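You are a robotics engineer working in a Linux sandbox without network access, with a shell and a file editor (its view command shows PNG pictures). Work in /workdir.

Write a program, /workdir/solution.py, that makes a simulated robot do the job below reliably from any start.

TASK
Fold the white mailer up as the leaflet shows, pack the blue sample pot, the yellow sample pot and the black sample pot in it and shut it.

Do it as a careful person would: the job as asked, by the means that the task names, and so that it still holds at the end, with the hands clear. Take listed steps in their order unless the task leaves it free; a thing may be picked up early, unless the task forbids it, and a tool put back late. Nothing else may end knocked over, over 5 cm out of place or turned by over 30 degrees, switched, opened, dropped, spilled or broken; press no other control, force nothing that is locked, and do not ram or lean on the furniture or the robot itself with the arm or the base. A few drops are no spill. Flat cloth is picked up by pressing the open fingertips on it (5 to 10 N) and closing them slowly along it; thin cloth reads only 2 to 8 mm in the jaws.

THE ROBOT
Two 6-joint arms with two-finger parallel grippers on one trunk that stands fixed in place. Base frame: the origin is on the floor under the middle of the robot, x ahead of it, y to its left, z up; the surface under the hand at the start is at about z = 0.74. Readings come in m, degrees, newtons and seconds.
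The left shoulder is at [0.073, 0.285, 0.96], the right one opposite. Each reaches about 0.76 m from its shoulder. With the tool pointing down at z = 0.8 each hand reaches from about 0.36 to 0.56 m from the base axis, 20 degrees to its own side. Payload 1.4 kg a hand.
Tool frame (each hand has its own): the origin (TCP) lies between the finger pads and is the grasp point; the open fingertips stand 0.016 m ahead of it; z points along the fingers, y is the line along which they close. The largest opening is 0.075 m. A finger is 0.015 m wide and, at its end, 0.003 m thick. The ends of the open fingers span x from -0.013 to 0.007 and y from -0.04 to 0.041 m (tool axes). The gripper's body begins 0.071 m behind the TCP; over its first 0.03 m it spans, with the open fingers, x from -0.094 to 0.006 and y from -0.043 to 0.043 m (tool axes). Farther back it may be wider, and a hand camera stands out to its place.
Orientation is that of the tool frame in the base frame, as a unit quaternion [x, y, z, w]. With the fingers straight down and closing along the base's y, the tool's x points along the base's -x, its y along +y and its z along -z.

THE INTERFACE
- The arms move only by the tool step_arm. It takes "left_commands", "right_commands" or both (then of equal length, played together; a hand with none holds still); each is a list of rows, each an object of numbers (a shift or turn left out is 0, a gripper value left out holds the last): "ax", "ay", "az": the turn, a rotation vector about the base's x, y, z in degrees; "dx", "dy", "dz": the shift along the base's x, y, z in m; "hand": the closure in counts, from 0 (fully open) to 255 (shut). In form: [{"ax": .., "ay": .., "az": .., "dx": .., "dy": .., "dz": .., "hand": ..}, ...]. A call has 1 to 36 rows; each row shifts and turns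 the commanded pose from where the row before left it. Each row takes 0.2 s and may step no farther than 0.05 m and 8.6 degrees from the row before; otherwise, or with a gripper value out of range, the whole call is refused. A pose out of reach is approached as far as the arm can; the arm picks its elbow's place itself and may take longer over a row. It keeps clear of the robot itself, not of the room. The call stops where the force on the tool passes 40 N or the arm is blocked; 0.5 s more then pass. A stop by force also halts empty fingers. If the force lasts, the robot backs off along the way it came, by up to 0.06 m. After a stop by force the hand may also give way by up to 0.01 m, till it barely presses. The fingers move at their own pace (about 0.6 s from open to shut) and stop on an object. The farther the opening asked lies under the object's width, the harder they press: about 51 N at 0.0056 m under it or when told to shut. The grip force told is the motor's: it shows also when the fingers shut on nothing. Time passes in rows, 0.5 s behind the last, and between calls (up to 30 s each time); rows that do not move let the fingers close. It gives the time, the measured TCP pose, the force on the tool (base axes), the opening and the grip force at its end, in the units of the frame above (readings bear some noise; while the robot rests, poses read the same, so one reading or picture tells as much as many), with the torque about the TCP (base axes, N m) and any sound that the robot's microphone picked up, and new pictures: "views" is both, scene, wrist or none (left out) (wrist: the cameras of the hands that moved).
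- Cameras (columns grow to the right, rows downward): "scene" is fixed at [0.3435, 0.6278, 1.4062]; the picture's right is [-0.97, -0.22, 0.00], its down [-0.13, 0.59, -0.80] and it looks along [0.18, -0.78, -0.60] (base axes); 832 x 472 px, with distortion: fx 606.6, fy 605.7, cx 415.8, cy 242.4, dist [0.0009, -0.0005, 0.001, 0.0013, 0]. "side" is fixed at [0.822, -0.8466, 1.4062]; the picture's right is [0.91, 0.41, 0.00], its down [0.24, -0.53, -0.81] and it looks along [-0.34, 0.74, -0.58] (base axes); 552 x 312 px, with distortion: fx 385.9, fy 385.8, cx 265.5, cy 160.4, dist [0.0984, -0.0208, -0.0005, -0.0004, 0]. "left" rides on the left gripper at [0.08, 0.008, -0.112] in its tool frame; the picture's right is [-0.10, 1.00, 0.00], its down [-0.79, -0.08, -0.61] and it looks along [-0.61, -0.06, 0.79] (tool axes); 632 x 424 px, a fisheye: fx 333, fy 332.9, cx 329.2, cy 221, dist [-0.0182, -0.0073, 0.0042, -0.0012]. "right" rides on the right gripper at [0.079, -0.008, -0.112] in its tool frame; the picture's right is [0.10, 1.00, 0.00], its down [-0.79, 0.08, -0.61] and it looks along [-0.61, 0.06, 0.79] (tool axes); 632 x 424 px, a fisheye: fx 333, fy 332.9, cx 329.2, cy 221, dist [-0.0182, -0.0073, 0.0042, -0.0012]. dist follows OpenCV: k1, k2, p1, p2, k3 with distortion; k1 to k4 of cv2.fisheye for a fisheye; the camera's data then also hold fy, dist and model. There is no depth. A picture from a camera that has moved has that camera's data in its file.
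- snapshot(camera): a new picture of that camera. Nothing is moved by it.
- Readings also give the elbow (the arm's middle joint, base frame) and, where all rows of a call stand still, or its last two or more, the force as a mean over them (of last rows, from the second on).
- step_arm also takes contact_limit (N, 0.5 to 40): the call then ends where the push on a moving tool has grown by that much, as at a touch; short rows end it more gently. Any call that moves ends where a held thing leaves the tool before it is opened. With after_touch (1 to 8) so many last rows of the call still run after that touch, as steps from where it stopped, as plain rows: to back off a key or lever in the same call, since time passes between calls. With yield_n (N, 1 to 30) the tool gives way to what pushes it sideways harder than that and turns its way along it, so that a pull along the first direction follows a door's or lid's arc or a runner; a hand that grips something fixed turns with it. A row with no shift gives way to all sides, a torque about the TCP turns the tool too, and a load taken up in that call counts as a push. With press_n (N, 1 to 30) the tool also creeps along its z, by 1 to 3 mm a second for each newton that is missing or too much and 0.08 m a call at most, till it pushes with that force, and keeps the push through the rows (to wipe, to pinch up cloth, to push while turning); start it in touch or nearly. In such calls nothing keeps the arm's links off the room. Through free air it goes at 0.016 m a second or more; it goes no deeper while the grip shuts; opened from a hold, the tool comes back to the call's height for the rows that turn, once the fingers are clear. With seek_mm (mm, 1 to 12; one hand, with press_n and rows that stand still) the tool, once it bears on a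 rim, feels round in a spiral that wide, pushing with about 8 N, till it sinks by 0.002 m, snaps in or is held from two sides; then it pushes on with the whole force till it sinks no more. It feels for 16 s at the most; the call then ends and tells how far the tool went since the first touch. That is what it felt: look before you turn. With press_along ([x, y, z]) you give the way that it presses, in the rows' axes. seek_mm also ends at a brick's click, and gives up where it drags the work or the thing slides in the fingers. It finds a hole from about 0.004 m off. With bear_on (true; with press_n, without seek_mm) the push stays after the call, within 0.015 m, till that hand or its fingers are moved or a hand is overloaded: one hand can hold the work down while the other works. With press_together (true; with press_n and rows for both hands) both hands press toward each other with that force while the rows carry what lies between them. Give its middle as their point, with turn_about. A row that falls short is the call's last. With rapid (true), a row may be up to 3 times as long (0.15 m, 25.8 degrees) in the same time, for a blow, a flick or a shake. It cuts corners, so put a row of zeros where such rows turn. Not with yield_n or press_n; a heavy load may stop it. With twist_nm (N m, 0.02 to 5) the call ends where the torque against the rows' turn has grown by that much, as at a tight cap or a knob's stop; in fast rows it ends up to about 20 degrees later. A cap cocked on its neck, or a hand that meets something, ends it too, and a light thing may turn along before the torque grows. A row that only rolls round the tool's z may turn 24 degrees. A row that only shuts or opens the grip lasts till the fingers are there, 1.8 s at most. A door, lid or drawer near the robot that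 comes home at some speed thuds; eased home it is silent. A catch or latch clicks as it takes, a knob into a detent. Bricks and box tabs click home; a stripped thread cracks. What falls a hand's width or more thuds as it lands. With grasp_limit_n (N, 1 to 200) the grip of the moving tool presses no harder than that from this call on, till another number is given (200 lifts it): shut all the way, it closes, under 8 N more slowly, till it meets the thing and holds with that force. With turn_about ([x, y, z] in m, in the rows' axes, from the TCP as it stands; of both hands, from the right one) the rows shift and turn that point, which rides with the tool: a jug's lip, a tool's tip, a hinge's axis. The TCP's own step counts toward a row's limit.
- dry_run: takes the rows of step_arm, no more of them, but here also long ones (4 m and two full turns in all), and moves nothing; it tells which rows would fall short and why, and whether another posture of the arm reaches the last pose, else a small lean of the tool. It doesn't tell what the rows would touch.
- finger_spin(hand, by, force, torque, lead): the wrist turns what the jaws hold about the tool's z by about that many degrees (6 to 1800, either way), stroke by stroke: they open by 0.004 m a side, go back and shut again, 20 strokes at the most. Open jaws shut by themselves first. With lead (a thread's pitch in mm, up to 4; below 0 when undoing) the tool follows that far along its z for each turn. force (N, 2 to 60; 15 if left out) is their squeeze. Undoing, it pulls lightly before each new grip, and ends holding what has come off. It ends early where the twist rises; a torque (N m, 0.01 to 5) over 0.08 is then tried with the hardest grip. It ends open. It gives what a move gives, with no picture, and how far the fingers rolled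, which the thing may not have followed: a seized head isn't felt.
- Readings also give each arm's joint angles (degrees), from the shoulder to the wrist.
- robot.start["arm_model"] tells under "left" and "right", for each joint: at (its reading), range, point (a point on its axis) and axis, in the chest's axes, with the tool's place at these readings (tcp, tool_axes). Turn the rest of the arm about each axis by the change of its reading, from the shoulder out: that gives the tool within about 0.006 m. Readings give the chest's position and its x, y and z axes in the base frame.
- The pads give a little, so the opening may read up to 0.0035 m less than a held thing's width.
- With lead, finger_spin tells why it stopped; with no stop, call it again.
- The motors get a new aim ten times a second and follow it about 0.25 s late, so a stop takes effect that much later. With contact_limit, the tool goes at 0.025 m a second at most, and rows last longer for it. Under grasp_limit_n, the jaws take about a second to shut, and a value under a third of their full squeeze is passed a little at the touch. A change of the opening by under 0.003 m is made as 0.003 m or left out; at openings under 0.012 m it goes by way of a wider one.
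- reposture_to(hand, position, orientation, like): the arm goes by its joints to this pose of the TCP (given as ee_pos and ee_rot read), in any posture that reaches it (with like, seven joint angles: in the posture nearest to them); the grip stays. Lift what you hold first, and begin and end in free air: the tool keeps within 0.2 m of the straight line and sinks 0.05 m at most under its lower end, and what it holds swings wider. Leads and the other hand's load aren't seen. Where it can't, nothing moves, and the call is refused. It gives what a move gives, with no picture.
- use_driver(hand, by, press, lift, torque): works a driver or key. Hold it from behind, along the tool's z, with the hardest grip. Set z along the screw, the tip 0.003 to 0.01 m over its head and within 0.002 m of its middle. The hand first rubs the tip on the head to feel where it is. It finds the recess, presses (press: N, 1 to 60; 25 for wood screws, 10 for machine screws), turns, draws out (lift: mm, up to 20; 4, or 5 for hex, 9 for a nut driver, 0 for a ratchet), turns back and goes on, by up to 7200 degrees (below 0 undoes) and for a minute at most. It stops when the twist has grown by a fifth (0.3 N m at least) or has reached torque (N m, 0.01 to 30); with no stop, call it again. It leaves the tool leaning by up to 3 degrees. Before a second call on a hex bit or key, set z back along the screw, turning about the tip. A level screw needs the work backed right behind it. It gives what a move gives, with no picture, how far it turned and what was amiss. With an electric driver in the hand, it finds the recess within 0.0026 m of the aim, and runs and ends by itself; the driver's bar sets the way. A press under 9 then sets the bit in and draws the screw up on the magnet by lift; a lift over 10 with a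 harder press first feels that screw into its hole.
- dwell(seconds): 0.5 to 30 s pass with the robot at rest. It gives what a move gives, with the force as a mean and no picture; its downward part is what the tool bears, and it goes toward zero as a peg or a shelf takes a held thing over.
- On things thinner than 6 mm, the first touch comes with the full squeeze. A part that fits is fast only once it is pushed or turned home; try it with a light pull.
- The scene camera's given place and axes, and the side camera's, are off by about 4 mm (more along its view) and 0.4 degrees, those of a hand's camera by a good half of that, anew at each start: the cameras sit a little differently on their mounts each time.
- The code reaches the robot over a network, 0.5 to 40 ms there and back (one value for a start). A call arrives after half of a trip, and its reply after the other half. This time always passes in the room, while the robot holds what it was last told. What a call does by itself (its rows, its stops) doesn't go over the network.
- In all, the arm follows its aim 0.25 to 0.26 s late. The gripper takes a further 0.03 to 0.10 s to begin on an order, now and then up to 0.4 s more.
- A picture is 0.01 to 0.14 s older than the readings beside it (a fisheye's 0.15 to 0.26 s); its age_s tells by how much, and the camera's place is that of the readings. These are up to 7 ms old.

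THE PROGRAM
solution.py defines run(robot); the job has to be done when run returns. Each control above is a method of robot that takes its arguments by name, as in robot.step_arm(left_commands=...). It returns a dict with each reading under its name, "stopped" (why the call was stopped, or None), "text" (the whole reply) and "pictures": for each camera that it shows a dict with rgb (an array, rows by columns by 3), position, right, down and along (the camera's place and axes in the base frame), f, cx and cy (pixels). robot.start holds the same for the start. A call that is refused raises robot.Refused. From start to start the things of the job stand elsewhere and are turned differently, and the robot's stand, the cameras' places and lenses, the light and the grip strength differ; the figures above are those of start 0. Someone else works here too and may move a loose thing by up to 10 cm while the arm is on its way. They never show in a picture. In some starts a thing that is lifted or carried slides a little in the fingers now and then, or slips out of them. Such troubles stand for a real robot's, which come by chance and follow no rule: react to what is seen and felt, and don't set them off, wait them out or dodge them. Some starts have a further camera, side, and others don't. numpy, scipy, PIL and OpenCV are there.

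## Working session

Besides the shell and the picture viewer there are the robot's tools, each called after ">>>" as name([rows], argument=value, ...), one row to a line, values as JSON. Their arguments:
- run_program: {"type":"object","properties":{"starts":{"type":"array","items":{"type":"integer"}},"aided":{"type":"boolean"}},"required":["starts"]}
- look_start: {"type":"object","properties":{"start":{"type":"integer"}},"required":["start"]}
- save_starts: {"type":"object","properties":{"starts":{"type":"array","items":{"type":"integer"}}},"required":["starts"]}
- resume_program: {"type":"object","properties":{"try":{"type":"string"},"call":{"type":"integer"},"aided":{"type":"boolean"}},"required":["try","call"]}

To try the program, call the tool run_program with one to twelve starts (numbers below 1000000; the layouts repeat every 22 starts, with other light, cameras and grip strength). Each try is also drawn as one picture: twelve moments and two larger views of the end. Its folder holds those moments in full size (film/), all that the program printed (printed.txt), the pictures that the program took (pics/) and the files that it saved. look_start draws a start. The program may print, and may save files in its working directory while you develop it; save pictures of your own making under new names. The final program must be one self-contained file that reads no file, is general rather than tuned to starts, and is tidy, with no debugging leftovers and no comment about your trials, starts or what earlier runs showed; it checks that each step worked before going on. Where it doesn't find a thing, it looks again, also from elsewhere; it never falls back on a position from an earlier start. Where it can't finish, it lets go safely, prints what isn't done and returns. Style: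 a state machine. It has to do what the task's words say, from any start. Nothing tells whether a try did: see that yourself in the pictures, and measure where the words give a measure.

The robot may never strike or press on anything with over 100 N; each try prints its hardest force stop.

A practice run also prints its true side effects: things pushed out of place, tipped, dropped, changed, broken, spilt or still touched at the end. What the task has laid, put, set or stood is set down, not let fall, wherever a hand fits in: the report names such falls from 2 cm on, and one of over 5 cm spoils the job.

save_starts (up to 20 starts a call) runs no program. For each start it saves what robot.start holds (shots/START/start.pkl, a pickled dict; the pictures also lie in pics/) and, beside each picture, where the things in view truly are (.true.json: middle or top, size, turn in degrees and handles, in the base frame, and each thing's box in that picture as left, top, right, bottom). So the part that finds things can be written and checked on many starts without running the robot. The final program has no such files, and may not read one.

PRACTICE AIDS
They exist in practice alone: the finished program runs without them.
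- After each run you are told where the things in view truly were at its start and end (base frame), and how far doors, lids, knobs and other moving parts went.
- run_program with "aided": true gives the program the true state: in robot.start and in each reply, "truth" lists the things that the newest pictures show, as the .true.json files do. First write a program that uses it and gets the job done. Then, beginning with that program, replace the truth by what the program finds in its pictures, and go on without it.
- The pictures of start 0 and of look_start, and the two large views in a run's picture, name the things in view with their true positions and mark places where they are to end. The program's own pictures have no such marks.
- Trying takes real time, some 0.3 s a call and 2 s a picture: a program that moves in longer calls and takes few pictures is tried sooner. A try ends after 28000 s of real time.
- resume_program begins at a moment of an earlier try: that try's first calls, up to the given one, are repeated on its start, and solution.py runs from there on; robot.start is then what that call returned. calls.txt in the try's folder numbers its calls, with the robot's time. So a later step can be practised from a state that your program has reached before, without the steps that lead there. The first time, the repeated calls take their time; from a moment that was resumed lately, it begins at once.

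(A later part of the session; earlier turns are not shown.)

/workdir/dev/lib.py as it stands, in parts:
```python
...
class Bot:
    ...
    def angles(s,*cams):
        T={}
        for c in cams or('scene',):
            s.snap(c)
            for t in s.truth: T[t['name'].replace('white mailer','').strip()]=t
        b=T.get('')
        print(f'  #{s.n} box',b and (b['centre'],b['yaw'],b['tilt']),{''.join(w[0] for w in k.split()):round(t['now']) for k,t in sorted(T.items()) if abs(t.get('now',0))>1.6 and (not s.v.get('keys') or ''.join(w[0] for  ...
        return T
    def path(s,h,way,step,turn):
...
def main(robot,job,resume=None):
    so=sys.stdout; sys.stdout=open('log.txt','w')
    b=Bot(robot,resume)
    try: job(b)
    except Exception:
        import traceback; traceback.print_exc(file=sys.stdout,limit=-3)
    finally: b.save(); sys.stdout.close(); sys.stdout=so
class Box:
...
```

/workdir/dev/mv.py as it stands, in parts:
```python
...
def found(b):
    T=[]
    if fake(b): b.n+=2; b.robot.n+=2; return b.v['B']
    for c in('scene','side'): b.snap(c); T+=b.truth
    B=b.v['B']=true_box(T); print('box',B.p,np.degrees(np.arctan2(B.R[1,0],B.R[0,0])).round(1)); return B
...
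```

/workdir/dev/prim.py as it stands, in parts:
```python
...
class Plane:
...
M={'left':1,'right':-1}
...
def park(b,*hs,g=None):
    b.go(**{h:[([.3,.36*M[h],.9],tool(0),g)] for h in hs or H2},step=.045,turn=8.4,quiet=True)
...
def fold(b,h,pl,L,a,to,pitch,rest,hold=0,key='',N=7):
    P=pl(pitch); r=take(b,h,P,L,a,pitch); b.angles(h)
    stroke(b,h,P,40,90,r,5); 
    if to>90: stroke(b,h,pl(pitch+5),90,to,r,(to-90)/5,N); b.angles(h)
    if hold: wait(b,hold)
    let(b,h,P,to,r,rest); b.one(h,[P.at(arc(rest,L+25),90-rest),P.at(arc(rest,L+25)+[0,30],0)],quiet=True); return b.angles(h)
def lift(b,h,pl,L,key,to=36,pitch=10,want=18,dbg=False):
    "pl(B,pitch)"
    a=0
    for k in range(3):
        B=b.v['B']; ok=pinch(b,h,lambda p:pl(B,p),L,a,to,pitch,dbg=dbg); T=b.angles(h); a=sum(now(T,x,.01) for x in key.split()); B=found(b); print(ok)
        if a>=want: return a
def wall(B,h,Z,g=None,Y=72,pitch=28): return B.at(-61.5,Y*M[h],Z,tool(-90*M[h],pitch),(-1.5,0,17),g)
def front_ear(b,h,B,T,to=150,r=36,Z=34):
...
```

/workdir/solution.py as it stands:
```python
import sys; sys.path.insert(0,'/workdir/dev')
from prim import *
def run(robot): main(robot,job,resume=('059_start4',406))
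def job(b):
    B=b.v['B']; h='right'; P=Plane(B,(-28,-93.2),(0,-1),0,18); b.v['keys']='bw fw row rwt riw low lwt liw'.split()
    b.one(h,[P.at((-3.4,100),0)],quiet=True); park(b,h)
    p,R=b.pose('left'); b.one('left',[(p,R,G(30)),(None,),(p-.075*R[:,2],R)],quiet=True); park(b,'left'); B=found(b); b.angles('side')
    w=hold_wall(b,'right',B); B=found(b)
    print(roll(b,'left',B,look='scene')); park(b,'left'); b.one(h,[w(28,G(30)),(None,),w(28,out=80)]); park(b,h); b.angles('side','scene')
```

```bash
cd /workdir; cat dev/mv.py; cat dev/box.py; cat dev/fake.py; cat dev/v.py
```

```text
from lib import *
from fit import samples,fit,camT
def wait(b,s):
    b.note(); b.r=b.robot.dwell(seconds=s); b.n+=1
def hold(b,h,n=14,rows=8,d=(0,0,-1)):
    b.note(); b.r=b.robot.step_arm(**{h+'_commands':[{} for _ in range(rows)]},press_n=n,press_along=list(d),bear_on=True); b.n+=1
    b.cmd[h]=b.reading(h); print(f'#{b.n} hold',h,b.pose(h)[0],b.force(h),b.r['stopped'])
def learn(b,h,B):
    P,N=samples(); wait(b,.5); c=b.snap(h); p,R=b.view(h,c); Q=B.R@rz(-90)
    if b.robot.__class__.__name__=='Fake': return
    wide=np.trace(b.kin[h].C[:6,:6])>.0022
    p1,R1,n,e,_=fit(c,P,N,Q.T@(p-B.p),Q.T@R,ranges=(45,30,30,20,20,12,6,3,3) if wide else (20,12,6,3,3))
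    cp,cR=camT(c); dR=Q@R1@cR.T; t=b.reading(h)[0]; y=0
    if n>100 and e<.5: y=b.kin[h].learn(b.q(h),b.lag(h),np.r_[B.p+Q@p1+dR@(t-cp)-t,logR(dR)])
    print('learn',h,n,round(e,2),(y*np.array([1e3,1e3,1e3,57,57,57])).round(1))
CAL=[(-20,70,110,40,5,0),(-90,40,70,90,25,-15),(-100,0,90,10,10,20),(-20,-10,60,115,25,-15),(40,30,70,60,30,0),(100,110,60,20,25,-20),(110,100,90,100,10,-25),(0,190,50,90,20,0),(-60,150,100,70,-15,10),(0,170,60,10,15,20),(30,80,60,125,15,-20),(-60,80,70,-15,0,0)]
def calibrate(b,B):
    b.go(left=[([0.27,0.38,0.93],tool(0))],right=[([0.27,-0.38,0.93],tool(0))],quiet=True)
    for h,m in(('right',1),('left',-1)):
        for k,(X,Y,Z,hd,pi,ro) in enumerate(CAL):
            w=B.at(X,-m*Y,Z,tool(m*hd,pi,m*ro),g=255*(k%2)); q,e,mg=b.kin[h].ik(*w[:2])
            if e>1e-4 or mg<5: print('skip',h,k); continue
            b.one(h,[w],quiet=True); learn(b,h,B)
        b.one(h,[([0.3,-m*.35,0.9],tool(0))],quiet=True)
def drag(b,B,T,pts=((0,120),(0,-120)),N=5):
    R={'left':tool(-45,10),'right':tool(45,10)}; P=dict(zip(H2,pts))
    def at(C,h,Z): return Box(*(C.p+C.R@np.r_[P[h],0]/1000)[:2],-90).at(0,0,Z,R[h],g=255)
    b.go(**{h:[at(B,h,70),at(B,h,15)] for h in H2},quiet=True)
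    b.go(**{h:[at(B,h,3),b.load(h,at(B,h,3),[0,0,-N])] for h in H2},step=.005)
    p0={h:b.pose(h)[0]-at(B,h,3)[0] for h in H2}; a=logR(T.R@B.R.T)[2]; y0=np.degrees(np.arctan2(B.R[1,0],B.R[0,0]))-90
    Cs=[Box(*(B.p+(T.p-B.p)*t)[:2],y0+np.degrees(a)*t) for t in np.linspace(0,1,8)[1:]]
    b.go(**{h:[b.load(h,at(C,h,3),[0,0,-N]) for C in Cs] for h in H2},step=.01)
    for k in range(2):
        e={h:(at(T,h,3)[0]+p0[h]-b.pose(h)[0])*[1,1,0] for h in H2}; print(e)
        b.go(**{h:[(b.aim(h)[0]+e[h],)] for h in H2},step=.005)
    b.go(**{h:[b.pose(h),at(T,h,20),at(T,h,70)] for h in H2},step=.015)
def fake(b): return b.robot.__class__.__name__=='Fake'
def found(b):
    T=[]
    if fake(b): b.n+=2; b.robot.n+=2; return b.v['B']
    for c in('scene','side'): b.snap(c); T+=b.truth
    B=b.v['B']=true_box(T); print('box',B.p,np.degrees(np.arctan2(B.R[1,0],B.R[0,0])).round(1)); return B
def tip(pose,off=(-1.5,0,17)): return pose[0]+pose[1]@np.array(off)/1000
def servo(b,ways,holds={},gain=.7,lim=.04,quiet=False,step=.015):
    "one call per waypoint; the fingertip's error is fed back"
    bias=b.v.setdefault('bias',{h:np.zeros(3) for h in H2}); n=max(map(len,ways.values()))
    for i in range(n):
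        W={h:w[min(i,len(w)-1)] for h,w in ways.items()}; C=dict(W)
        for h,(w,F) in holds.items(): W[h]=w; C[h]=b.load(h,w,F)
        if b.go(**{h:[(c[0]+bias[h],)+tuple(c[1:])] for h,c in C.items()},quiet=quiet or i<n-1,step=step): return True
        for h in W:
            bias[h]+=gain*(tip(W[h])-tip(b.pose(h)))*[1,1,h not in holds]; bias[h]*=min(1,lim/(np.linalg.norm(bias[h])+1e-9))
"the mailer as hinged panels; X to the lid, Y left, mm"
from lib import *
EAR=[(64.8,90),(122.6,90),(120.4,122),(107.7,146),(68.5,146),(64.8,142)]
WING=[(127,82),(237.5,82),(218.7,134.6),(178,134.6),(150,117),(140,108),(134,100),(129,90)]
rect=lambda x0,x1,y0,y1:[(x0,y0),(x1,y0),(x1,y1),(x0,y1)]
PAN={'base':(None,None,None,rect(-61.5,61.5,-93.2,93.2)),
 'fw':('base',(-61.5,0),(0,1),rect(-124.3,-61.5,-90,90)),'bw':('base',(61.5,0),(0,-1),rect(61.5,124.5,-90,90)),
 'l':('bw',(124.5,0),(0,-1),rect(124.5,244,-82,82)),
 'tf':('l',(244,0),(0,-1),[(244,-76.7),(280,-76.7),(296,-70),(300.7,-56),(300.7,56),(296,70),(280,76.7),(244,76.7)])}
for s,m in(('l',1),('r',-1)):
    M=lambda P,k=1:[(k*x,m*y) for x,y in P]
    PAN[s+'fe']=('fw',(0,90*m),(m,0),M(EAR,-1)); PAN[s+'be']=('bw',(0,90*m),(m,0),M(EAR)); PAN[s+'lw']=('l',(0,82*m),(m,0),M(WING))
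    PAN[s+'ow']=('base',(0,93.2*m),(m,0),M(rect(-63,63,93.2,156.2))); PAN[s+'wt']=(s+'ow',(0,156.2*m),(m,0),M(rect(-59.2,59.2,156.2,163.1)))
    PAN[s+'iw']=(s+'wt',(0,163.1*m),(m,0),M([(-59.2,163.1),(59.2,163.1),(56.3,223),(43,226),(-43,226),(-56.3,223)]))
def frames(A):
    T={}
    for k,(par,c,ax,_) in PAN.items():
        if par is None: T[k]=(np.eye(3),np.zeros(3)); continue
        R,t=T[par]; c=np.r_[c,1.5]; Q=rv(np.r_[ax,0]*np.radians(A.get(k,0))); T[k]=(R@Q,t+R@(c-Q@c))
    return T
def pt(A,k,x,y,z=1.5):
    R,t=frames(A)[k]; return R@[x,y,z]+t
def panels(A,B):
    T=frames(A); return {k:(np.array([(x,y,z) for z in(0,3) for x,y in P[3]])@T[k][0].T+T[k][1])@B.R.T/1000+B.p for k,P in PAN.items()}
"offline reach check of solution.py: fake.py START"
import sys; sys.path.insert(0,'/workdir/dev')
from lib import *
from shape import *
BODY=[boxv((-.2,.13),(-.42,.42),(.82,.92))]
import lib, json, glob, runpy
class Fake:
    Refused=ValueError
    def __init__(s,i):
        s.start=pickle.load(open(f'/workdir/shots/{i}/start.pkl','rb')); T={}
        for f in glob.glob(f'/workdir/shots/{i}/pics/*.true.json'):
            for t in json.load(open(f))['things']: T[t['name']]=t
        s.start['truth']=list(T.values()); s.r=dict(s.start); s.k={h:Kin(s.start,h) for h in('left','right')}; s.n=0; s.low=99
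    def sync(s,b):
        for h in s.k:
            p,R=b.cmd[h]; s.r[h+'_ee_pos']=p; s.r[h+'_ee_rot']=Rot.from_matrix(R).as_quat(); s.r[h+'_joint angles']=np.insert(np.degrees(s.k[h].ik(p,R)[0]),2,0)
    def step_arm(s,**kw):
        s.n+=1; r=s.r=dict(s.r,stopped=None,text=''); bad={}
        P={h:[np.array(r[h+'_ee_pos']),Rot.from_quat(r[h+'_ee_rot']).as_matrix(),np.radians(np.array(r[h+'_joint angles'])[J])] for h in s.k}
        n=max(len(kw.get(h+'_commands',[])) for h in s.k)
        def low(k,v,lim,*a):
            if v<lim and v<bad.get(k,(99,))[0]: bad[k]=(round(v),)+a
        for i in range(n):
            for h in s.k:
                rows=kw.get(h+'_commands')
                if not rows: continue
                row=rows[i]; p,R,q=P[h]; p=p+[row.get(k,0) for k in('dx','dy','dz')]; R=rv(np.radians([row.get(k,0) for k in('ax','ay','az')]))@R
                if 'hand' in row: r[h+'_gripper_width']=.075*(1-row['hand']/255)
                q,e,m=s.k[h].ik(p,R,q); P[h]=[p,R,q]; low('reach '+h,m-e*1000,3,i,np.degrees(q).round(),p.round(3))
            if i%2==(n-1)%2:
                S={h:arm(s.k[h],P[h][2],r[h+'_gripper_width'],h) for h in s.k}
                for h in S: low('body '+h,dist(S[h][:13],BODY,.02)[0]*1000,10,i)
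                d=dist(*S.values(),.02); low('hh',d[0]*1000,10,i,d[1:])
        for h in s.k:
            p,R,q=P[h]; r[h+'_ee_pos']=p; r[h+'_ee_rot']=Rot.from_matrix(R).as_quat(); r[h+'_joint angles']=np.insert(np.degrees(q),2,0)
        if bad: print(f'#{s.n}/{n}',bad,file=sys.stderr)
        return r
    def snapshot(s,camera): s.n+=1; return s.start
    def dwell(s,seconds): s.n+=1; return s.r
os.makedirs('/tmp/fake',exist_ok=True); os.chdir('/tmp/fake')
F=Fake(int(sys.argv[1])); init=Bot.__init__
def init2(s,robot,resume=None):
    init(s,robot,resume); F.n=s.n; F.sync(s); s.r=F.r
Bot.__init__=init2
runpy.run_path('/workdir/solution.py')['run'](F)
L=open('log.txt').read()
print('calls',F.n,L[L.index('Traceback'):] if 'Traceback' in L else 'ok')
#!/usr/bin/env python3
"view: v.py [run] cam:n ... -> dev/m1.png"
import sys,glob,pickle; sys.path.insert(0,'/workdir/dev')
from mont import *
import argparse
a=argparse.ArgumentParser(); a.add_argument('-r',default=''); a.add_argument('-c',type=int,default=3); a.add_argument('-w',type=int,default=500); a.add_argument('-s',default=''); a.add_argument('-k',default=''); a.add_argument('-z',type=float,default=.2);a.add_argument('-q',action='store_true'); a=a.parse_args()
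run=sorted(glob.glob(f'/workdir/runs/{a.r}*'))[-1]; print(run)
if not a.q: print(open(run+'/log.txt').read())
S=pickle.load(open(run+'/shots.pkl','rb'))
if a.k: S=[s for s in S if s['cam'] in a.k.split(',')]
if a.s: S=eval('S['+a.s+']') if ':' in a.s else [s for s in S if s['n'] in eval('['+a.s+']')]
from lib import project
ims=[]
for s in S:
    im=s['pic']['rgb'][...,::-1].copy()
    if s['cam'] in('scene','side') and a.z:
        c=[t['centre'] for t in (s.get('truth') or []) if t['name']=='white mailer']; c=np.array(c[0] if c else s.get('centre',[.4,0,.74]))+[0,0,.05]
        q=project(s['pic'],c); r=a.z*s['pic']['f']/np.linalg.norm(c-s['pic']['position'])
        k=a.w/(2*r); im=cv2.warpAffine(im,np.array([[k,0,a.w/2-k*q[0]],[0,k,a.w*.375-k*q[1]]]),(a.w,int(a.w*.75)),flags=cv2.INTER_CUBIC)
    ims.append(im)
import os
if not ims and os.path.exists('/workdir/dev/m1.png'): os.remove('/workdir/dev/m1.png')
if ims: mont(ims,'/workdir/dev/m1.png',min(a.c,len(ims)),a.w,[f"{s['n']} {s['cam']}" for s in S])
```

```bash
cd /workdir; cat dev/fit.py; cat dev/shape.py; cat dev/plan.py; cat runs/060_start4/log.txt; ls runs/060_start4; ls shots/4 shots/4/pics; cat shots/4/pics/*scene.true.json | head -c 3500
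```

```text
import sys,pickle; sys.path.insert(0,'/workdir/dev')
from lib import *
from scipy.ndimage import map_coordinates, gaussian_filter
from scipy.optimize import least_squares
HALF=np.array([(10,-124.3),(90,-124.3),(90,-122.5),(122,-120.3),(146,-107.7),(146,-68.5),(142,-64.8),(142,-63),(156,-63),(156,-59.2),(223,-56.3),(223,-44),(226,-43),(226,-38),(226,-32),(226,-27),(226,-22),(223,-21),(223,21),(226,22),(226,27),(226,32),(226,38),(226,43),(223,44),(223,56.3),(156,59.2),(156,63),(142,63),(142,64.8),(146,68.5),(146,107.7),(122,120.4),(90,122.7),(82,127),(90,129),(100,134),(108,140),(117,150),(126,164),(134.6,178),(134.6,218.7),(82,237.5),(82,244),(76.7,244),(76.7,280),(75,289),(70,296),(63,300),(56,300.7),(0,300.7)])/1000
def samples(half=HALF,ds=0.004):
    P=[];N=[]
    for a,b in zip(half[:-1],half[1:]):
        L=np.linalg.norm(b-a)
        if L<0.009: continue
        t=(b-a)/L
        for s in np.arange(0.003,L-0.002,ds):
            for m in(1,-1): P.append((a+t*s)*[m,1]); N.append(np.array([t[1],-t[0]])*[m,1])
    P=np.c_[P,np.full(len(P),.003)];N=np.c_[N,np.zeros(len(N))]
    return P,N
def camT(c):
    R=Rot.from_matrix(np.array([c['right'],c['down'],c['along']]).T).as_matrix(); return np.array(c['position'],float),R
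def withT(c,p,R): return dict(c,position=p,right=R[:,0],down=R[:,1],along=R[:,2])
def fit(c,P,N,p,R,ranges=(45,30,20,12,6,3,3),dbg=False):
    rgb=c['rgb'].astype(float); g=gaussian_filter(rgb[...,0],0.7); H,W=g.shape
    hi=np.percentile(g,90); dark=gaussian_filter(rgb.max(-1),1)<0.3*hi
    dark=cv2.dilate(cv2.morphologyEx(dark.astype(np.uint8),cv2.MORPH_OPEN,np.ones((9,9))),np.ones((7,7)))>0
    for it,rg in enumerate(ranges):
        cc=withT(c,p,R); q=project(cc,P); T=np.cross([0,0,1],N); t=project(cc,P+T*1e-3)-q; n=np.c_[t[:,1],-t[:,0]]; n/=np.linalg.norm(n,axis=1)[:,None]
        n*=np.sign(((project(cc,P+N*1e-3)-q)*n).sum(1))[:,None]
        s=np.arange(-rg-3,rg+3.01,.5); X=q[:,None]+s[None,:,None]*n[:,None]
        v=map_coordinates(g,[X[...,1],X[...,0]],order=1,cval=np.nan); dk=map_coordinates(dark.astype(np.uint8),[X[...,1],X[...,0]],order=0,cval=1)
        d=v[:,4:-8]-v[:,8:-4]; d[~np.isfinite(d)|(dk[:,6:-6]>0)|(v[:,:-12]<.55*hi)]=0; s2=s[6:-6]
        k=np.argmax(d*(1-.3*np.abs(s2)/rg),1); i=np.arange(len(k)); ok=(d[i,k]>.1*hi)&(k>0)&(k<len(s2)-1)&((P-p)@R[:,2]>0.02)
        k=np.clip(k,1,len(s2)-2); a,b,e=d[i,k-1],d[i,k],d[i,k+1]; off=s2[k]+.25*np.clip((a-e)/(a-2*b+e-1e-9),-1,1)
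        m=q+off[:,None]*n
        def res(x):
            r=((project(withT(c,p+x[:3],rv(x[3:])@R),P[ok])-m[ok])*n[ok]).sum(1)
            return np.r_[r,x[:3]*(1500 if it<2 else 30)]
        x=least_squares(res,np.zeros(6),loss='cauchy',f_scale=max(rg/4,.5),x_scale=.01).x; r=res(x)[:-3]
        p=p+x[:3];R=rv(x[3:])@R
    return p,R,ok.sum(),np.median(np.abs(r)),(ok,m,n)
def boxT(x,y,yaw): return np.array([x,y,.74]),rz(yaw)
if __name__=='__main__':
    P,N=samples(); out={}
    for run,B in(('004_start2',boxT(.3222,.0644,-86.8)),('004_start24',boxT(.3222,.0646,-86.8))):
        S=pickle.load(open(f'runs/{run}/shots.pkl','rb')); acc=[]
        for s in S[:32]:
            c=s['pic']; p,R=camT(c); p,R=B[1].T@(p-B[0]),B[1].T@R
            p1,R1,n,e,_=fit(c,P,N,p,R); s['fit']=(p1,R1,n,e)
        pickle.dump(S,open(f'runs/{run}/fit.pkl','wb'))
"convex pieces of the arm, for offline planning"
import numpy as np
from scipy.spatial import ConvexHull, cKDTree
from lib import *
def boxv(x,y,z): return np.array([(a,b,c) for a in x for b in y for c in z],float)
def cyl(a,b,r,n=12):
    a,b=np.array(a,float),np.array(b,float); d=(b-a)/np.linalg.norm(b-a); u=np.cross(d,[.3,.5,.8]); u/=np.linalg.norm(u); v=np.cross(d,u)
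    t=np.arange(n)*2*np.pi/n; ring=r*(np.outer(np.cos(t),u)+np.outer(np.sin(t),v)); return np.vstack([a+ring,b+ring])
SEC=[(17,-7,4,2.5),(-8,-27,5,6.5),(-40,-55,6,20),(-50,-72,6,24),(-58,-94,6,24),(-70,-94,6,24)]
def hand(w,side):
    out=[]
    for s in(1,-1):
        S=[boxv((x0,x1),(s*w*500,s*(w*500+t)),(z,)) for z,x0,x1,t in SEC]
        out+=[np.vstack(S[:2]),np.vstack(S[1:3]),np.vstack(S[2:4]),np.vstack(S[3:])]
    cy=8 if side=='left' else -8
    out+=[boxv((-94,6),(-43,43),(-100,-70)),cyl((-42.6,0,-100),(-42.6,0,-200),29),boxv((-15,80),(-5,5),(-126,-116)),boxv((-12,12),(-12,12),(-12,12))@ry(-38).T+(89,cy,-121)]
    return [o/1000 for o in out]
def arm(K,q,w,side):
    p,R,P,A=K.fk(q,True); out=[o@R.T+p for o in hand(w,side)]
    c=p+R@[-.0426,0,-.168]; d=P[4]-c; d=A[4]*np.sign(d@A[4])
    out+=[cyl(c+d*.035,c+d*.098,.033),cyl(P[3]-A[3]*.036,P[3]+A[3]*.036,.034),cyl(P[3],c+d*.02,.025)]
    f=P[3]-P[2]; f/=np.linalg.norm(f); up=np.cross(A[2],f); up*=np.sign(up[2])
    out+=[cyl(P[2]+up*.058,P[3],.032),cyl(P[1],P[2],.036),cyl(P[2]-A[2]*.045,P[2]+A[2]*.045,.045)]
    return out
def gjk(A,B):
    "distance of two convex vertex sets (Frank-Wolfe with exact simplex solve)"
    from scipy.optimize import nnls
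    v=A.mean(0)-B.mean(0); W=[]
    for it in range(25):
        w=A[np.argmin(A@v)]-B[np.argmax(B@v)]
        if W and v@v-v@w<1e-8: break
        W.append(w); M=np.array(W); l,_=nnls(np.vstack([M.T,np.ones(len(W))]),np.array([0,0,0,1.])); l/=l.sum(); v=l@M; W=[x for x,k in zip(W,l) if k>0]
        if v@v<1e-10: return 0.
    return np.linalg.norm(v)
def dist(As,Bs,far=.06):
    ca=np.array([a.mean(0) for a in As]); cb=np.array([a.mean(0) for a in Bs]); ra=np.array([np.linalg.norm(a-c,axis=1).max() for a,c in zip(As,ca)]); rb=np.array([np.linalg.norm(a-c,axis=1).max() for a,c in zip(Bs,cb)])
    L=np.linalg.norm(ca[:,None]-cb[None],axis=-1)-ra[:,None]-rb[None]; best=(far,None,None)
    for k in np.argsort(L.ravel()):
        i,j=divmod(k,len(Bs))
        if L[i,j]>best[0]: break
        d=gjk(As[i],Bs[j])
        if d<best[0]: best=(d,int(i),int(j))
        if d==0: break
    return best
import sys; sys.path.insert(0,'/workdir/dev')
from shape import *
from box import *
import itertools
st=pickle.load(open('/workdir/shots/4/start.pkl','rb')); K={h:Kin(st,h) for h in H2}
B=Box(.432,0,-90)
BODY=[boxv((-.2,.13),(-.42,.42),(.82,.92))]
def body(h,way,w=0):
    "pieces, joint margin"
    q,e,m=K[h].ik(*way[:2]); return arm(K[h],q,w/1000,h),(m if e<1e-4 else -e*1000)
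def fin(R,w,side):
    "offset of the pad tip of the finger that lies toward side (box axes)"
    return (-3,np.sign(R[:,1]@side)*w/2,16)
def report(L=None,R=None,A=None,skip=(),B=B):
    out=[];S={}
    for h,x in zip(H2,(L,R)):
        if x is None: continue
        S[h],m=body(h,*x); o=f'{h[0]}: j{m:.0f} body{dist(S[h][:13],BODY)[0]*1000:.0f} tab{min(p[:,2].min() for p in S[h][8:])*1000-740:.0f}'
        if A is not None:
            d={k:dist(S[h],[P],.012) for k,P in panels(A,B).items() if k not in skip}; o+=' '+' '.join(f'{k}:{v[0]*1000:.0f}/{v[1]}' for k,v in d.items() if v[1] is not None)
        out.append(o)
    if len(S)==2: d=dist(*S.values()); out.append(f'hh{d[0]*1000:.0f} {d[1:]}')
    return ' | '.join(out)
def draw(L=None,R=None,A={},eye=(-.6,-.3,.5),size=420,span=.5,B=B,c=None):
    e=np.array(eye,float); e/=np.linalg.norm(e); r=np.cross([0,0,1],e) if abs(e[2])<.999 else np.array([0,-1.,0]); r/=np.linalg.norm(r); u=np.cross(e,r); c=B.p+[0,0,.06] if c is None else c
    items=[(P,(235,235,235) if k!='base' else (200,220,235)) for k,P in panels(A,B).items()]
    for h,x,col in zip(H2,(L,R),((220,140,90),(90,140,230))):
        if x is not None: items+=[(P,col) for P in body(h,*x)[0][:15]]
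    im=np.full((size,size,3),(90,130,90),np.uint8); zb=np.full((size,size),-9.); yy,xx=np.mgrid[:size,:size]; k=size/span
    for P,col in items:
        Q=np.c_[(P-c)@r*k+size/2,size/2-(P-c)@u*k,(P-c)@e*k]; H=ConvexHull(Q,qhull_options='QJ')
        for s,eq in zip(H.simplices,H.equations):
            if eq[2]<=1e-3: continue
            m=np.zeros((size,size),np.uint8); cv2.fillConvexPoly(m,(Q[s,:2]*16).astype(np.int32),1,8,4); i=np.nonzero(m)
            z=np.clip(-(eq[0]*i[1]+eq[1]*i[0]+eq[3])/eq[2],Q[s,2].min(),Q[s,2].max())/k; ok=z>zb[i]; i=(i[0][ok],i[1][ok]); zb[i]=z[ok]; im[i]=np.array(col)*(.62+.38*(eq[:3]@[.35,-.6,.72]))
    return im
def show(ims,c=4):
    ims=list(ims)+[0*ims[0]]*(-len(ims)%c); cv2.imwrite('/workdir/dev/m2.png',np.vstack([np.hstack(ims[i:i+c]) for i in range(0,len(ims),c)]))
box [0.39  0.014 0.74 ] 5.3
  #413 box ([0.39, 0.014, 0.741], -85.0, 0) {'liw': 20, 'riw': 98, 'row': 90, 'rwt': 81}
box [0.392 0.016 0.74 ] 5.8
[-15.1  89.6   0.3  53.4] [ 6.9 60.7] [-0.7  1.2  4.5] 36.3  #422 box ([0.393, 0.016, 0.741], -84.0, 0) {'bw': 89, 'liw': 42, 'low': 86, 'lwt': 10, 'riw': 98, 'row': 90, 'rwt': 82}
[-19.8  80.8  -0.9  48.3] [ 0.3 58.6] [0.2 4.7 4.3] 30.0  #424 box ([0.393, 0.016, 0.741], -84.0, 0) {'bw': 89, 'liw': 50, 'low': 90, 'lwt': 15, 'riw': 98, 'row': 90, 'rwt': 82}
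[-20.9  66.6  -1.6  36.9] [ 0.7 50.5] [-1.7  2.6  4.5] 27.0  #426 box ([0.393, 0.016, 0.741], -84.0, 0) {'bw': 89, 'fw': 89, 'liw': 91, 'low': 90, 'lwt': 18, 'riw': 98, 'row': 90, 'rwt': 82}
[-21.9  56.9  -1.2  23.6] [ 0.3 47.3] [-1.8  3.5  6.6] 24.1  #428 box ([0.393, 0.016, 0.741], -84.0, 0) {'bw': 89, 'fw': 89, 'liw': 116, 'low': 90, 'lwt': 15, 'riw': 98, 'row': 90, 'rwt': 82}
[-32.3  18.6  -2.3   1.1] [-0.1 18.1] [-0.4  1.4  4.4] 32.2  #430 box ([0.393, 0.016, 0.741], -84.0, 0) {'bw': 88, 'fw': 89, 'liw': 139, 'low': 90, 'lwt': 13, 'riw': 98, 'row': 90, 'rwt': 82}
#431 l (-23 88 19) e=(3 -2 -0) F=(-0 -0 2) w=10.4
[-10.4  17.8  -3.7  -0.7] [ 0.  17.9] [ 0.  -0.3  2.3] 10.4  #432 box ([0.393, 0.016, 0.741], -84.0, 0) {'bw': 88, 'fw': 89, 'liw': 124, 'low': 90, 'lwt': 53, 'riw': 98, 'row': 90, 'rwt': 82}
[-23.4  18.9  -3.9   1.4] [ 2.4 18.4] [ 1.1 -1.5  0.6] 25.9  #434 box ([0.393, 0.016, 0.741], -84.0, 0) {'bw': 88, 'fw': 89, 'liw': 121, 'low': 90, 'lwt': 41, 'riw': 98, 'row': 90, 'rwt': 82}
0
#437 r (-32 -93 85) e=(-1 -1 -4) F=(5 2 -2) w=30.0
  #440 box ([0.391, 0.014, 0.741], -84.0, 0) {'liw': 72, 'low': 51, 'lwt': 24, 'riw': 90, 'row': 90, 'rwt': 90}
calls.txt
film
film.png
log.txt
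pics
printed.txt
rec.pkl
shots.pkl
solution.py
state.pkl
shots/4:
pics
start.pkl

shots/4/pics:
000_left.json
000_left.png
000_left.true.json
000_right.json
000_right.png
000_right.true.json
000_scene.json
000_scene.png
000_scene.true.json
000_side.json
000_side.png
000_side.true.json
{"time_s": 0.0, "things": [{"name": "white mailer", "centre": [0.427, -0.021, 0.741], "size": [0.186, 0.123, 0.003], "yaw": -105.0, "tilt": 0, "foot_top_z": [0.74, 0.743], "box": [435, 220, 517, 309]}, {"name": "blue sample pot", "centre": [0.575, 0.373, 0.752], "size": [0.043, 0.043, 0.024], "yaw": 164.0, "tilt": 0, "foot_top_z": [0.74, 0.764], "box": [324, 397, 351, 425]}, {"name": "white mailer inside", "top": [0.431, -0.022, 0.743], "size": [0.142, 0.096], "yaw": -105.0}, {"name": "yellow sample pot", "centre": [0.455, -0.353, 0.752], "size": [0.043, 0.043, 0.024], "yaw": 140.0, "tilt": 0, "foot_top_z": [0.74, 0.764]}, {"name": "black sample pot", "centre": [0.515, -0.263, 0.752], "size": [0.043, 0.043, 0.024], "yaw": 137.0, "tilt": 0, "foot_top_z": [0.74, 0.764], "box": [469, 161, 483, 178]}, {"name": "white mailer right inner wall", "centre": [0.377, -0.209, 0.741], "handles": [[0.371, -0.231, 0.741]], "moves": "turns", "axis": [-0.97, 0.26, 0.0], "pivot": [0.385, -0.179, 0.741], "now": 0.0, "shut_open": [90.0, 0.0], "box": [498, 199, 520, 211]}, {"name": "white mailer right wall top", "centre": [0.386, -0.176, 0.741], "moves": "turns", "axis": [-0.97, 0.26, 0.0], "pivot": [0.387, -0.172, 0.741], "now": 0.0, "shut_open": [90.0, 0.0], "box": [497, 202, 513, 210]}, {"name": "white mailer left front ear", "centre": [0.369, 0.116, 0.741], "handles": [[0.378, 0.136, 0.741]], "moves": "turns", "axis": [0.97, -0.26, 0.0], "pivot": [0.36, 0.09, 0.741], "now": -0.0, "shut_open": [90.0, 0.0], "box":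 [473, 308, 513, 342]}, {"name": "white mailer right outer wall", "centre": [0.395, -0.142, 0.741], "moves": "turns", "axis": [-0.97, 0.26, 0.0], "pivot": [0.403, -0.111, 0.741], "now": 0.0, "shut_open": [90.0, 0.0], "box": [482, 203, 504, 228]}, {"name": "white mailer right front ear", "centre": [0.308, -0.111, 0.741], "handles": [[0.307, -0.133, 0.741]], "moves": "turns", "axis": [-0.97, 0.26, 0.0], "pivot": [0.314, -0.084, 0.741], "now": -0.0, "shut_open": [90.0, 0.0]}, {"name": "white mailer front wall", "centre": [0.338, 0.003, 0.741], "moves": "turns", "axis": [0.26, 0.97, 0.0], "pivot": [0.368, -0.005, 0.741], "now": 0.0, "shut_open": [90.0, 0.0], "box": [486, 265, 527, 325]}, {"name": "white mailer right back ear", "centre": [0.486, -0.158, 0.741], "handles": [[0.476, -0.178, 0.741]], "moves": "turns", "axis": [-0.97, 0.26, 0.0], "pivot": [0.495, -0.132, 0.741], "now": 0.0, "shut_open": [90.0, 0.0], "box": [459, 196, 492, 220]}, {"name": "white mailer left outer wall", "centre": [0.459, 0.1, 0.741], "moves": "turns", "axis": [0.97, -0.26, 0.0], "pivot": [0.451, 0.069, 0.741], "now": 0.0, "shut_open": [90.0, 0.0], "box": [416, 277, 485, 333]}, {"name": "white mailer left wall top", "centre": [0.468, 0.133, 0.741], "moves": "turns", "axis": [0.97, -0.26, 0.0], "pivot": [0.467, 0.13, 0.741], "now": 0.0, "shut_open": [90.0, 0.0], "box": [416, 300, 467, 334]}, {"name": "white mailer left inner wall", "centre": [0.477, 0.166, 0.741], "handles": [[0.483, 0.189, 0.741]], "moves": "turns", "axis": [0.97, -0.26, 0.0], "pivot": [0.469, 0.136, 0.741], "now": 0.0, "shut_open": [90.0, 0.0], "box": [398, 303, 465, 358]}, {"name": "white mailer back wall", "centre": [0.517, -0.045, 0.741], "moves": "turns", "axis": [-0.26, -0.97, 0.0], "pivot": [0.487, -0.037, 0.741], "now": -0.0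, "shut_open": [90.0, 0.0], "box": [411, 209, 480, 276]}]}
```

View /workdir/dev/m1.png

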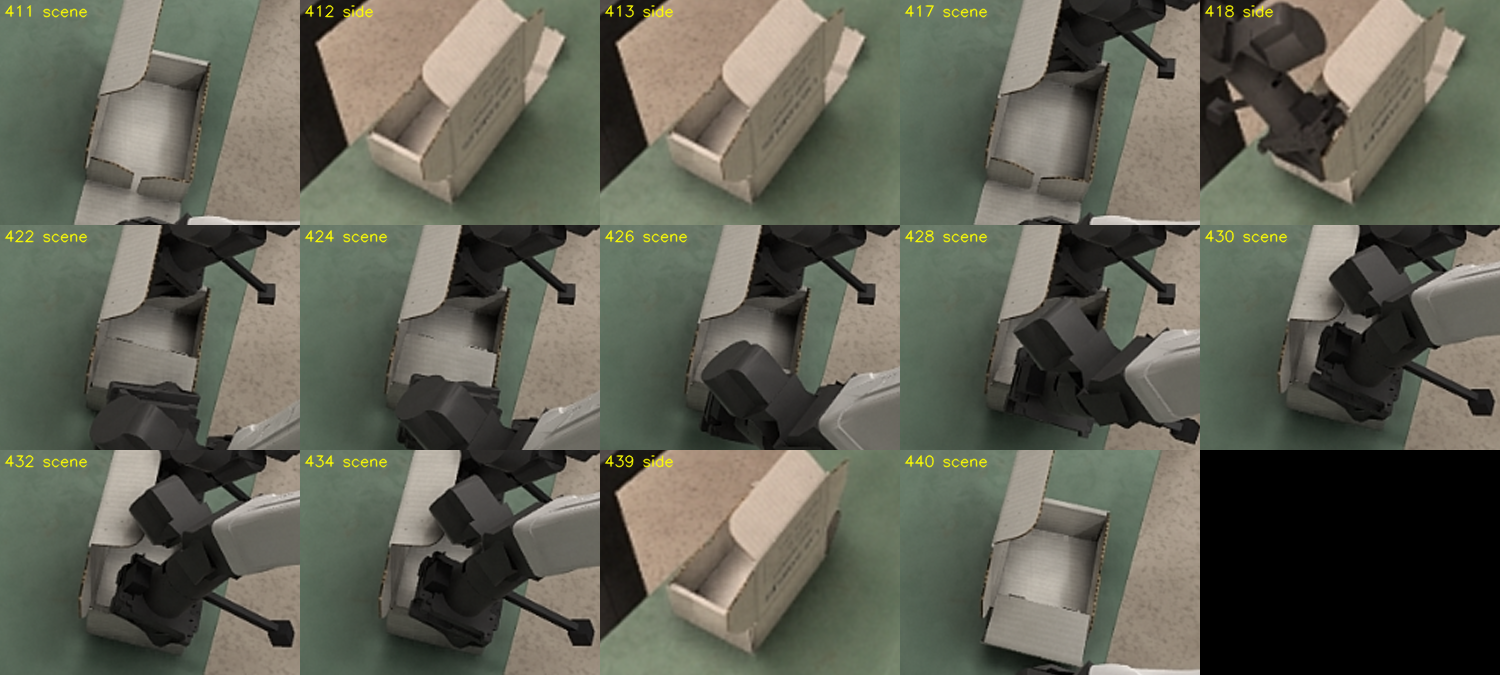

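View /workdir/dev/leaf.png

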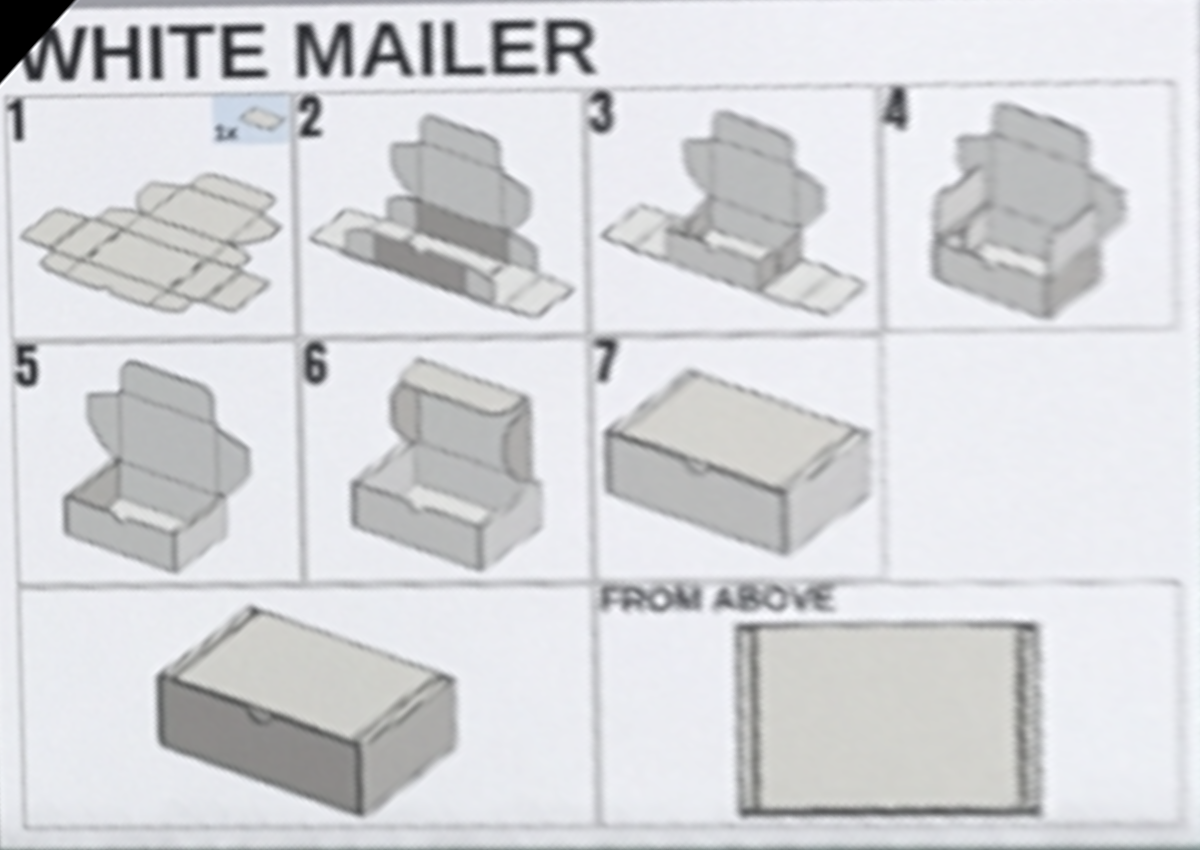

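```bash
cd /workdir; for r in 046 051 052 053 054 055 057 059; do echo "--- $r"; tail -n +3 runs/${r}_start4/solution.py; done; cat runs/054_start4/log.txt | tail -20; tail -3 runs/060_start4/calls.txt; cat runs/060_start4/printed.txt
```

```text
--- 046
def run(robot): main(robot,job,resume=('045_start4',90))
def job(b):
    B=place(b,Box(.40,-.09,0)); park(b,'left')
    h='right'; pl=lambda p:Plane(B,(-61.5,35),(-1,0),-90,p)
    pinch_up(b,h,pl(0),62.8); b.angles(h); B=found(b); P=pl(20)
    take(b,h,P,62.8,20); b.angles(h); stroke(b,h,P,46,95,47,12); b.angles(h); let(b,h,P,95,47,50); a=now(b.angles(h),'fw'); B=found(b); P=pl(20)
    b.one(h,[P.at(arc(a,47),90-a),P.at(arc(a,20),90-a)+(.01,),P.at(arc(a,20),90-a,g=255),(None,),(None,)]); b.angles(h)
    stroke(b,h,P,a,138,20,6,7); b.angles(h); wait(b,20); b.angles(h); let(b,h,P,138,20,80); b.one(h,[P.at(arc(80,110),10)]); b.angles(h,'side')
--- 051
def run(robot): main(robot,job,resume=('046_start4',116))
def job(b):
    B=b.v['B']
    h='right'; pl=lambda p:Plane(B,(-61.5,35),(-1,0),-90,p); a=0
    for k in range(2): print(pinch(b,h,pl,62.8,a,36,10)); a=now(b.angles(h),'fw',.1); B=found(b)
    park(b,h)
    h='left'; pl=lambda p:Plane(B,(244,20),(1,0),-90,p); a=0
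    for k in range(2): print(pinch(b,h,pl,56.7,a,40,5)); a=now(b.angles(h),'tf',.1); B=found(b)
--- 052
def run(robot): main(robot,job,resume=('051_start4',161))
def job(b):
    B=b.v['B']
    fold(b,'left',lambda p:Plane(B,(244,20),(1,0),-90,p),56.7,27,100,15,52); park(b,'left'); B=found(b)
    fold(b,'right',lambda p:Plane(B,(-61.5,35),(-1,0),-90,p),62.8,21,143,20,84,20); B=found(b)
    tow(b,'right',B,Box(.38,-.075,-87),-61.5,-70,tool(-90,0)); park(b,'right'); B=found(b); b.angles('side')
--- 053
def run(robot): main(robot,job,resume=('052_start4',195))
def job(b):
    for h,y in(('right',.09),('left',0)):
        m=M[h]; pl=lambda B,p:Plane(B,(88,90*m),(0,m),0,p)
        a=lift(b,h,pl,56,h[0]+'be',dbg=h=='right') or 20; B=b.v['B']
        fold(b,h,lambda p:pl(B,p),56,a,143,23,80,6); B=found(b)
        front_ear(b,h,B,Box(.38,y,-90)); B=found(b)
    park(b); found(b)
--- 054
def run(robot): main(robot,job,resume=('053_start4',290))
def job(b):
    for h in('right','left'):
        m=M[h]; pl=lambda B,p:Plane(B,(0,163.1*m),(0,m),0,p)
        lift(b,h,pl,60,h[0]+'iw',dbg=h=='right'); park(b,h)
    back_wall(b,b.v['B']); found(b)
--- 055
def run(robot): main(robot,job,resume=('054_start4',331))
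def job(b):
    back_wall(b,b.v['B']); B=found(b); b.v['keys']='bw fw row rwt riw rbe rfe'.split()
    roll(b,'right',B); grip(b,'right',200); b.angles('side','right')
--- 057
def run(robot): main(robot,job,resume=('055_start4',353))
def job(b):
    B=b.v['B']; h='right'; P=Plane(B,(-28,-93.2),(0,-1),0,18)
    def show(): w=width(b,h); print(P.inv(b.pose(h),-1,w),P.inv(b.pose(h),1,w)[:2],b.force(h),round(w,1),end=''); b.angles('side')
    for phi,wt,iw,r,lean,w,N in((84,9,32,24,50,45,0),(90,15,33,13,50,36,1),(90,45,35,12,45,29,3),(90,70,35,12,35,26,4),(90,92,38,13,20,21,5),(90,92,60,18,8,18,5),(90,92,88,26,0,10,5)):
        p=link2(phi,wt,iw,r); b.one(h,[P.load(b,h,p,lean,(0,-N),-1,w,G(w))],step=.006,turn=4,quiet=True); print(p.round(),end=' '); show()
    grip(b,h,20); show()
    for z,N in((28,12),(18,20)):
        b.one(h,[P.load(b,h,(-3.4,z),0,(0,-N))],step=.005); show()
    b.one(h,[P.at((-3.4,25),0)],step=.005); show()
    b.one(h,[P.at((-12,25),0,g=G(30)),(None,),(None,)]); show()
--- 059
def run(robot): main(robot,job,resume=('058_start4',394))
def job(b):
    B=b.v['B']; h='right'; P=Plane(B,(-28,-93.2),(0,-1),0,18)
    def show(): w=width(b,h); print(P.inv(b.pose(h),-1,w),P.inv(b.pose(h),1,w)[:2],b.force(h),round(w,1),end=''); b.angles('side')
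    b.one(h,[P.at((1.5,12),0,1,30)],step=.006); show()
    b.one(h,[P.at((1.5,z),0,1,w,G(w)) for z,w in((14,24),(16,18),(18,12),(19,9))]+[(None,)],step=.006,grasp_limit_n=200); show()
    grip(b,h,20); show()
    b.one(h,[P.load(b,h,(-3.4,14),0,(0,-16))],step=.005); show()
    b.one(h,[P.at((-3.4,18),0)],step=.005); show()
    b.one(h,[P.at((-10,20),0,g=G(30)),(None,),(None,)]); show()

  #329 box ([0.376, 0.008, 0.742], -86.0, 0) {'fw': 89, 'lbe': 90, 'lfe': 88, 'liw': 20, 'llw': 1, 'lwt': -1, 'riw': 20}
box [0.376 0.008 0.74 ] 4.2
True
#335 r (54 -88 48) e=(12 7 19) F=(-2 -1 8) w=2.2
  #336 box ([0.383, 0.009, 0.741], -85.0, 0) {'bw': 52, 'fw': 89, 'lbe': 90, 'lfe': 88, 'rbe': 90, 'rfe': 84, 'riw': 20, 'rlw': 1}
  #339 box ([0.383, 0.009, 0.741], -85.0, 0) {'bw': 52, 'lbe': 89, 'lfe': 88, 'llw': 1, 'lwt': -1, 'rbe': 90, 'rfe': 84, 'riw': 20}
#340 r (54 -91 47) e=(48 -1 -35) F=(-0 1 -0) w=30.3 right hand out of reach, approached as far as the arm can: row 1 (row 1: the arm can't take that pose from this posture; short by 0.0 m and 4.0 degrees)
["right hand out of reach, approached as far as the arm can: row 1 (row 1: the arm can't take that pose from this posture; short by 0.0 m and 4.0 degrees)"]
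Traceback (most recent call last):
  File "/workdir/dev/prim.py", line 132, in back_wall
    b.one(h,[(None,None,G(30)),(None,),w(h,48,-6,out=60)],quiet=True); park(b,h)
    ~~~~~^^^^^^^^^^^^^^^^^^^^^^^^^^^^^^^^^^^^^^^^^^^^^^^^^^^^^^^^^^^^
  File "/workdir/dev/lib.py", line 151, in one
    def one(s,h,way,**kw): return s.go(**{h:way},**kw)
                                  ~~~~^^^^^^^^^^^^^^^^
  File "/workdir/dev/lib.py", line 147, in go
    if 'out of reach' in s.r['text']: print(extra); raise Halt('reach')
                                                    ^^^^^^^^^^^^^^^^^^^
lib.Halt: reach
438 653.0 s step_arm
439 653.0 s snapshot
440 653.0 s snapshot
```

```bash
cd /workdir; cat > solution.py <<'E'
import sys; sys.path.insert(0,'/workdir/dev')
from prim import *
def run(robot): main(robot,job,resume=('052_start4',195))
def job(b):
    for h,y in(('right',.09),('left',0)):
        m=M[h]
        lift(b,h,lambda B,p:Plane(B,(0,156.2*m),(0,m),0,p),66.8,f'{h[0]}wt {h[0]}iw',dbg=True,want=16)
        pl=lambda B,p:Plane(B,(88,90*m),(0,m),0,p)
        a=lift(b,h,pl,56,h[0]+'be') or 20; B=b.v['B']
        fold(b,h,lambda p:pl(B,p),56,a,143,23,80,6); B=found(b)
        front_ear(b,h,B,Box(.38,y,-90)); B=found(b)
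    park(b); found(b); b.angles('side','scene')
E
sed -i 's/def wall(B,h,Z,g=None,Y=72,pitch=28)/def wall(B,h,Z,g=None,Y=55,pitch=15)/' dev/prim.py; python3 dev/fake.py 4
```

```text
calls 354 ok#263/22 {'hh': (0, 17, (8, 8))}
#266/17 {'hh': (0, 0, (8, 8))}
#338/5 {'hh': (8, 4, (11, 8))}
#339/3 {'hh': (8, 0, (11, 8))}
#340/22 {'hh': (0, 17, (8, 8))}
#343/17 {'hh': (0, 0, (8, 8))}
```

```bash
cd /workdir; sed -i 's/def wall(B,h,Z,g=None,Y=55,pitch=15)/def wall(B,h,Z,g=None,Y=62,pitch=30)/' dev/prim.py; python3 dev/fake.py 4
```

```text
calls 354 ok
```

>>> resume_program(try="052_start4", call=195, aided=true)

```text
start 4: the program ran to its end; ended at 538 s after 137 calls; force stops 0; side effects: none; picture: runs/061_start4/film.png
truly, at the start (base frame, m): white mailer middle [0.427, -0.021, 0.741], turned -105.0 degrees; blue sample pot middle [0.575, 0.373, 0.752], turned 164.0 degrees; white mailer inside top [0.431, -0.022, 0.743], turned -105.0 degrees; yellow sample pot middle [0.455, -0.353, 0.752], turned 140.0 degrees; black sample pot middle [0.515, -0.263, 0.752], turned 137.0 degrees; white mailer right inner wall middle [0.377, -0.209, 0.741], turned to 0.0 degrees (shut 90.0, open 0.0); white mailer right wall top middle [0.386, -0.176, 0.741], turned to 0.0 degrees (shut 90.0, open 0.0); white mailer left front ear middle [0.369, 0.116, 0.741], turned to -0.0 degrees (shut 90.0, open 0.0); white mailer right outer wall middle [0.395, -0.142, 0.741], turned to 0.0 degrees (shut 90.0, open 0.0); white mailer right front ear middle [0.308, -0.111, 0.741], turned to -0.0 degrees (shut 90.0, open 0.0); white mailer front wall middle [0.338, 0.003, 0.741], turned to 0.0 degrees (shut 90.0, open 0.0); white mailer right back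 ear middle [0.486, -0.158, 0.741], turned to 0.0 degrees (shut 90.0, open 0.0); white mailer left outer wall middle [0.459, 0.1, 0.741], turned to 0.0 degrees (shut 90.0, open 0.0); white mailer left wall top middle [0.468, 0.133, 0.741], turned to 0.0 degrees (shut 90.0, open 0.0); white mailer left inner wall middle [0.477, 0.166, 0.741], turned to 0.0 degrees (shut 90.0, open 0.0); white mailer back wall middle [0.517, -0.045, 0.741], turned to -0.0 degrees (shut 90.0, open 0.0)
truly, at the end (base frame, m): white mailer middle [0.385, 0.009, 0.742], turned -89.0 degrees; blue sample pot middle [0.575, 0.373, 0.752], turned 164.0 degrees; white mailer inside top [0.389, 0.009, 0.743], turned -89.0 degrees; yellow sample pot middle [0.455, -0.353, 0.752], turned 140.0 degrees; black sample pot middle [0.363, -0.425, 0.752], turned 110.0 degrees; white mailer left inner wall middle [0.382, 0.201, 0.753], turned to 21.5 degrees (shut 90.0, open 0.0); white mailer right inner wall middle [0.388, -0.183, 0.755], turned to 22.9 degrees (shut 90.0, open 0.0); white mailer left wall top middle [0.382, 0.168, 0.742], turned to -0.4 degrees (shut 90.0, open 0.0); white mailer right wall top middle [0.387, -0.151, 0.742], turned to 0.6 degrees (shut 90.0, open 0.0); white mailer left outer wall middle [0.383, 0.134, 0.742], turned to 0.0 degrees (shut 90.0, open 0.0); white mailer left front ear middle [0.348, 0.099, 0.773], turned to 87.7 degrees (shut 90.0, open 0.0); white mailer right outer wall middle [0.387, -0.116, 0.742], turned to 0.5 degrees (shut 90.0, open 0.0); white mailer right front ear middle [0.351, -0.086, 0.773], turned to 82.2 degrees (shut 90.0, open 0.0); white mailer left back ear middle [0.475, 0.103, 0.769], turned to 83.6 degrees (shut 90.0, open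 0.0); white mailer right back ear middle [0.478, -0.082, 0.769], turned to 86.0 degrees (shut 90.0, open 0.0); white mailer front wall middle [0.322, 0.008, 0.773], turned to 87.6 degrees (shut 90.0, open 0.0)
truly, parts that move: white mailer right inner wall turns from 90 (shut) to 0 (open) degrees: 0 at the start, 0 to 53.6 on the way, 22.9 at the end; white mailer right wall top turns from 90 (shut) to 0 (open) degrees: 0 at the start, -1 to 3.2 on the way, 0.6 at the end; white mailer left front ear turns from 90 (shut) to 0 (open) degrees: -0 at the start, -27.8 to 148.8 on the way, 87.7 at the end; white mailer right outer wall turns from 90 (shut) to 0 (open) degrees: 0 at the start, -0.2 to 1.3 on the way, 0.5 at the end; white mailer right front ear turns from 90 (shut) to 0 (open) degrees: -0 at the start, -27.8 to 150.2 on the way, 82.2 at the end; white mailer front wall turns from 90 (shut) to 0 (open) degrees: 0 at the start, 0 to 148.1 on the way, 87.6 at the end; white mailer right back ear turns from 90 (shut) to 0 (open) degrees: 0 at the start, 0 to 153.4 on the way, 86 at the end; white mailer left outer wall turns from 90 (shut) to 0 (open) degrees: 0 at the start, -0.5 to 1 on the way, 0 at the end
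```

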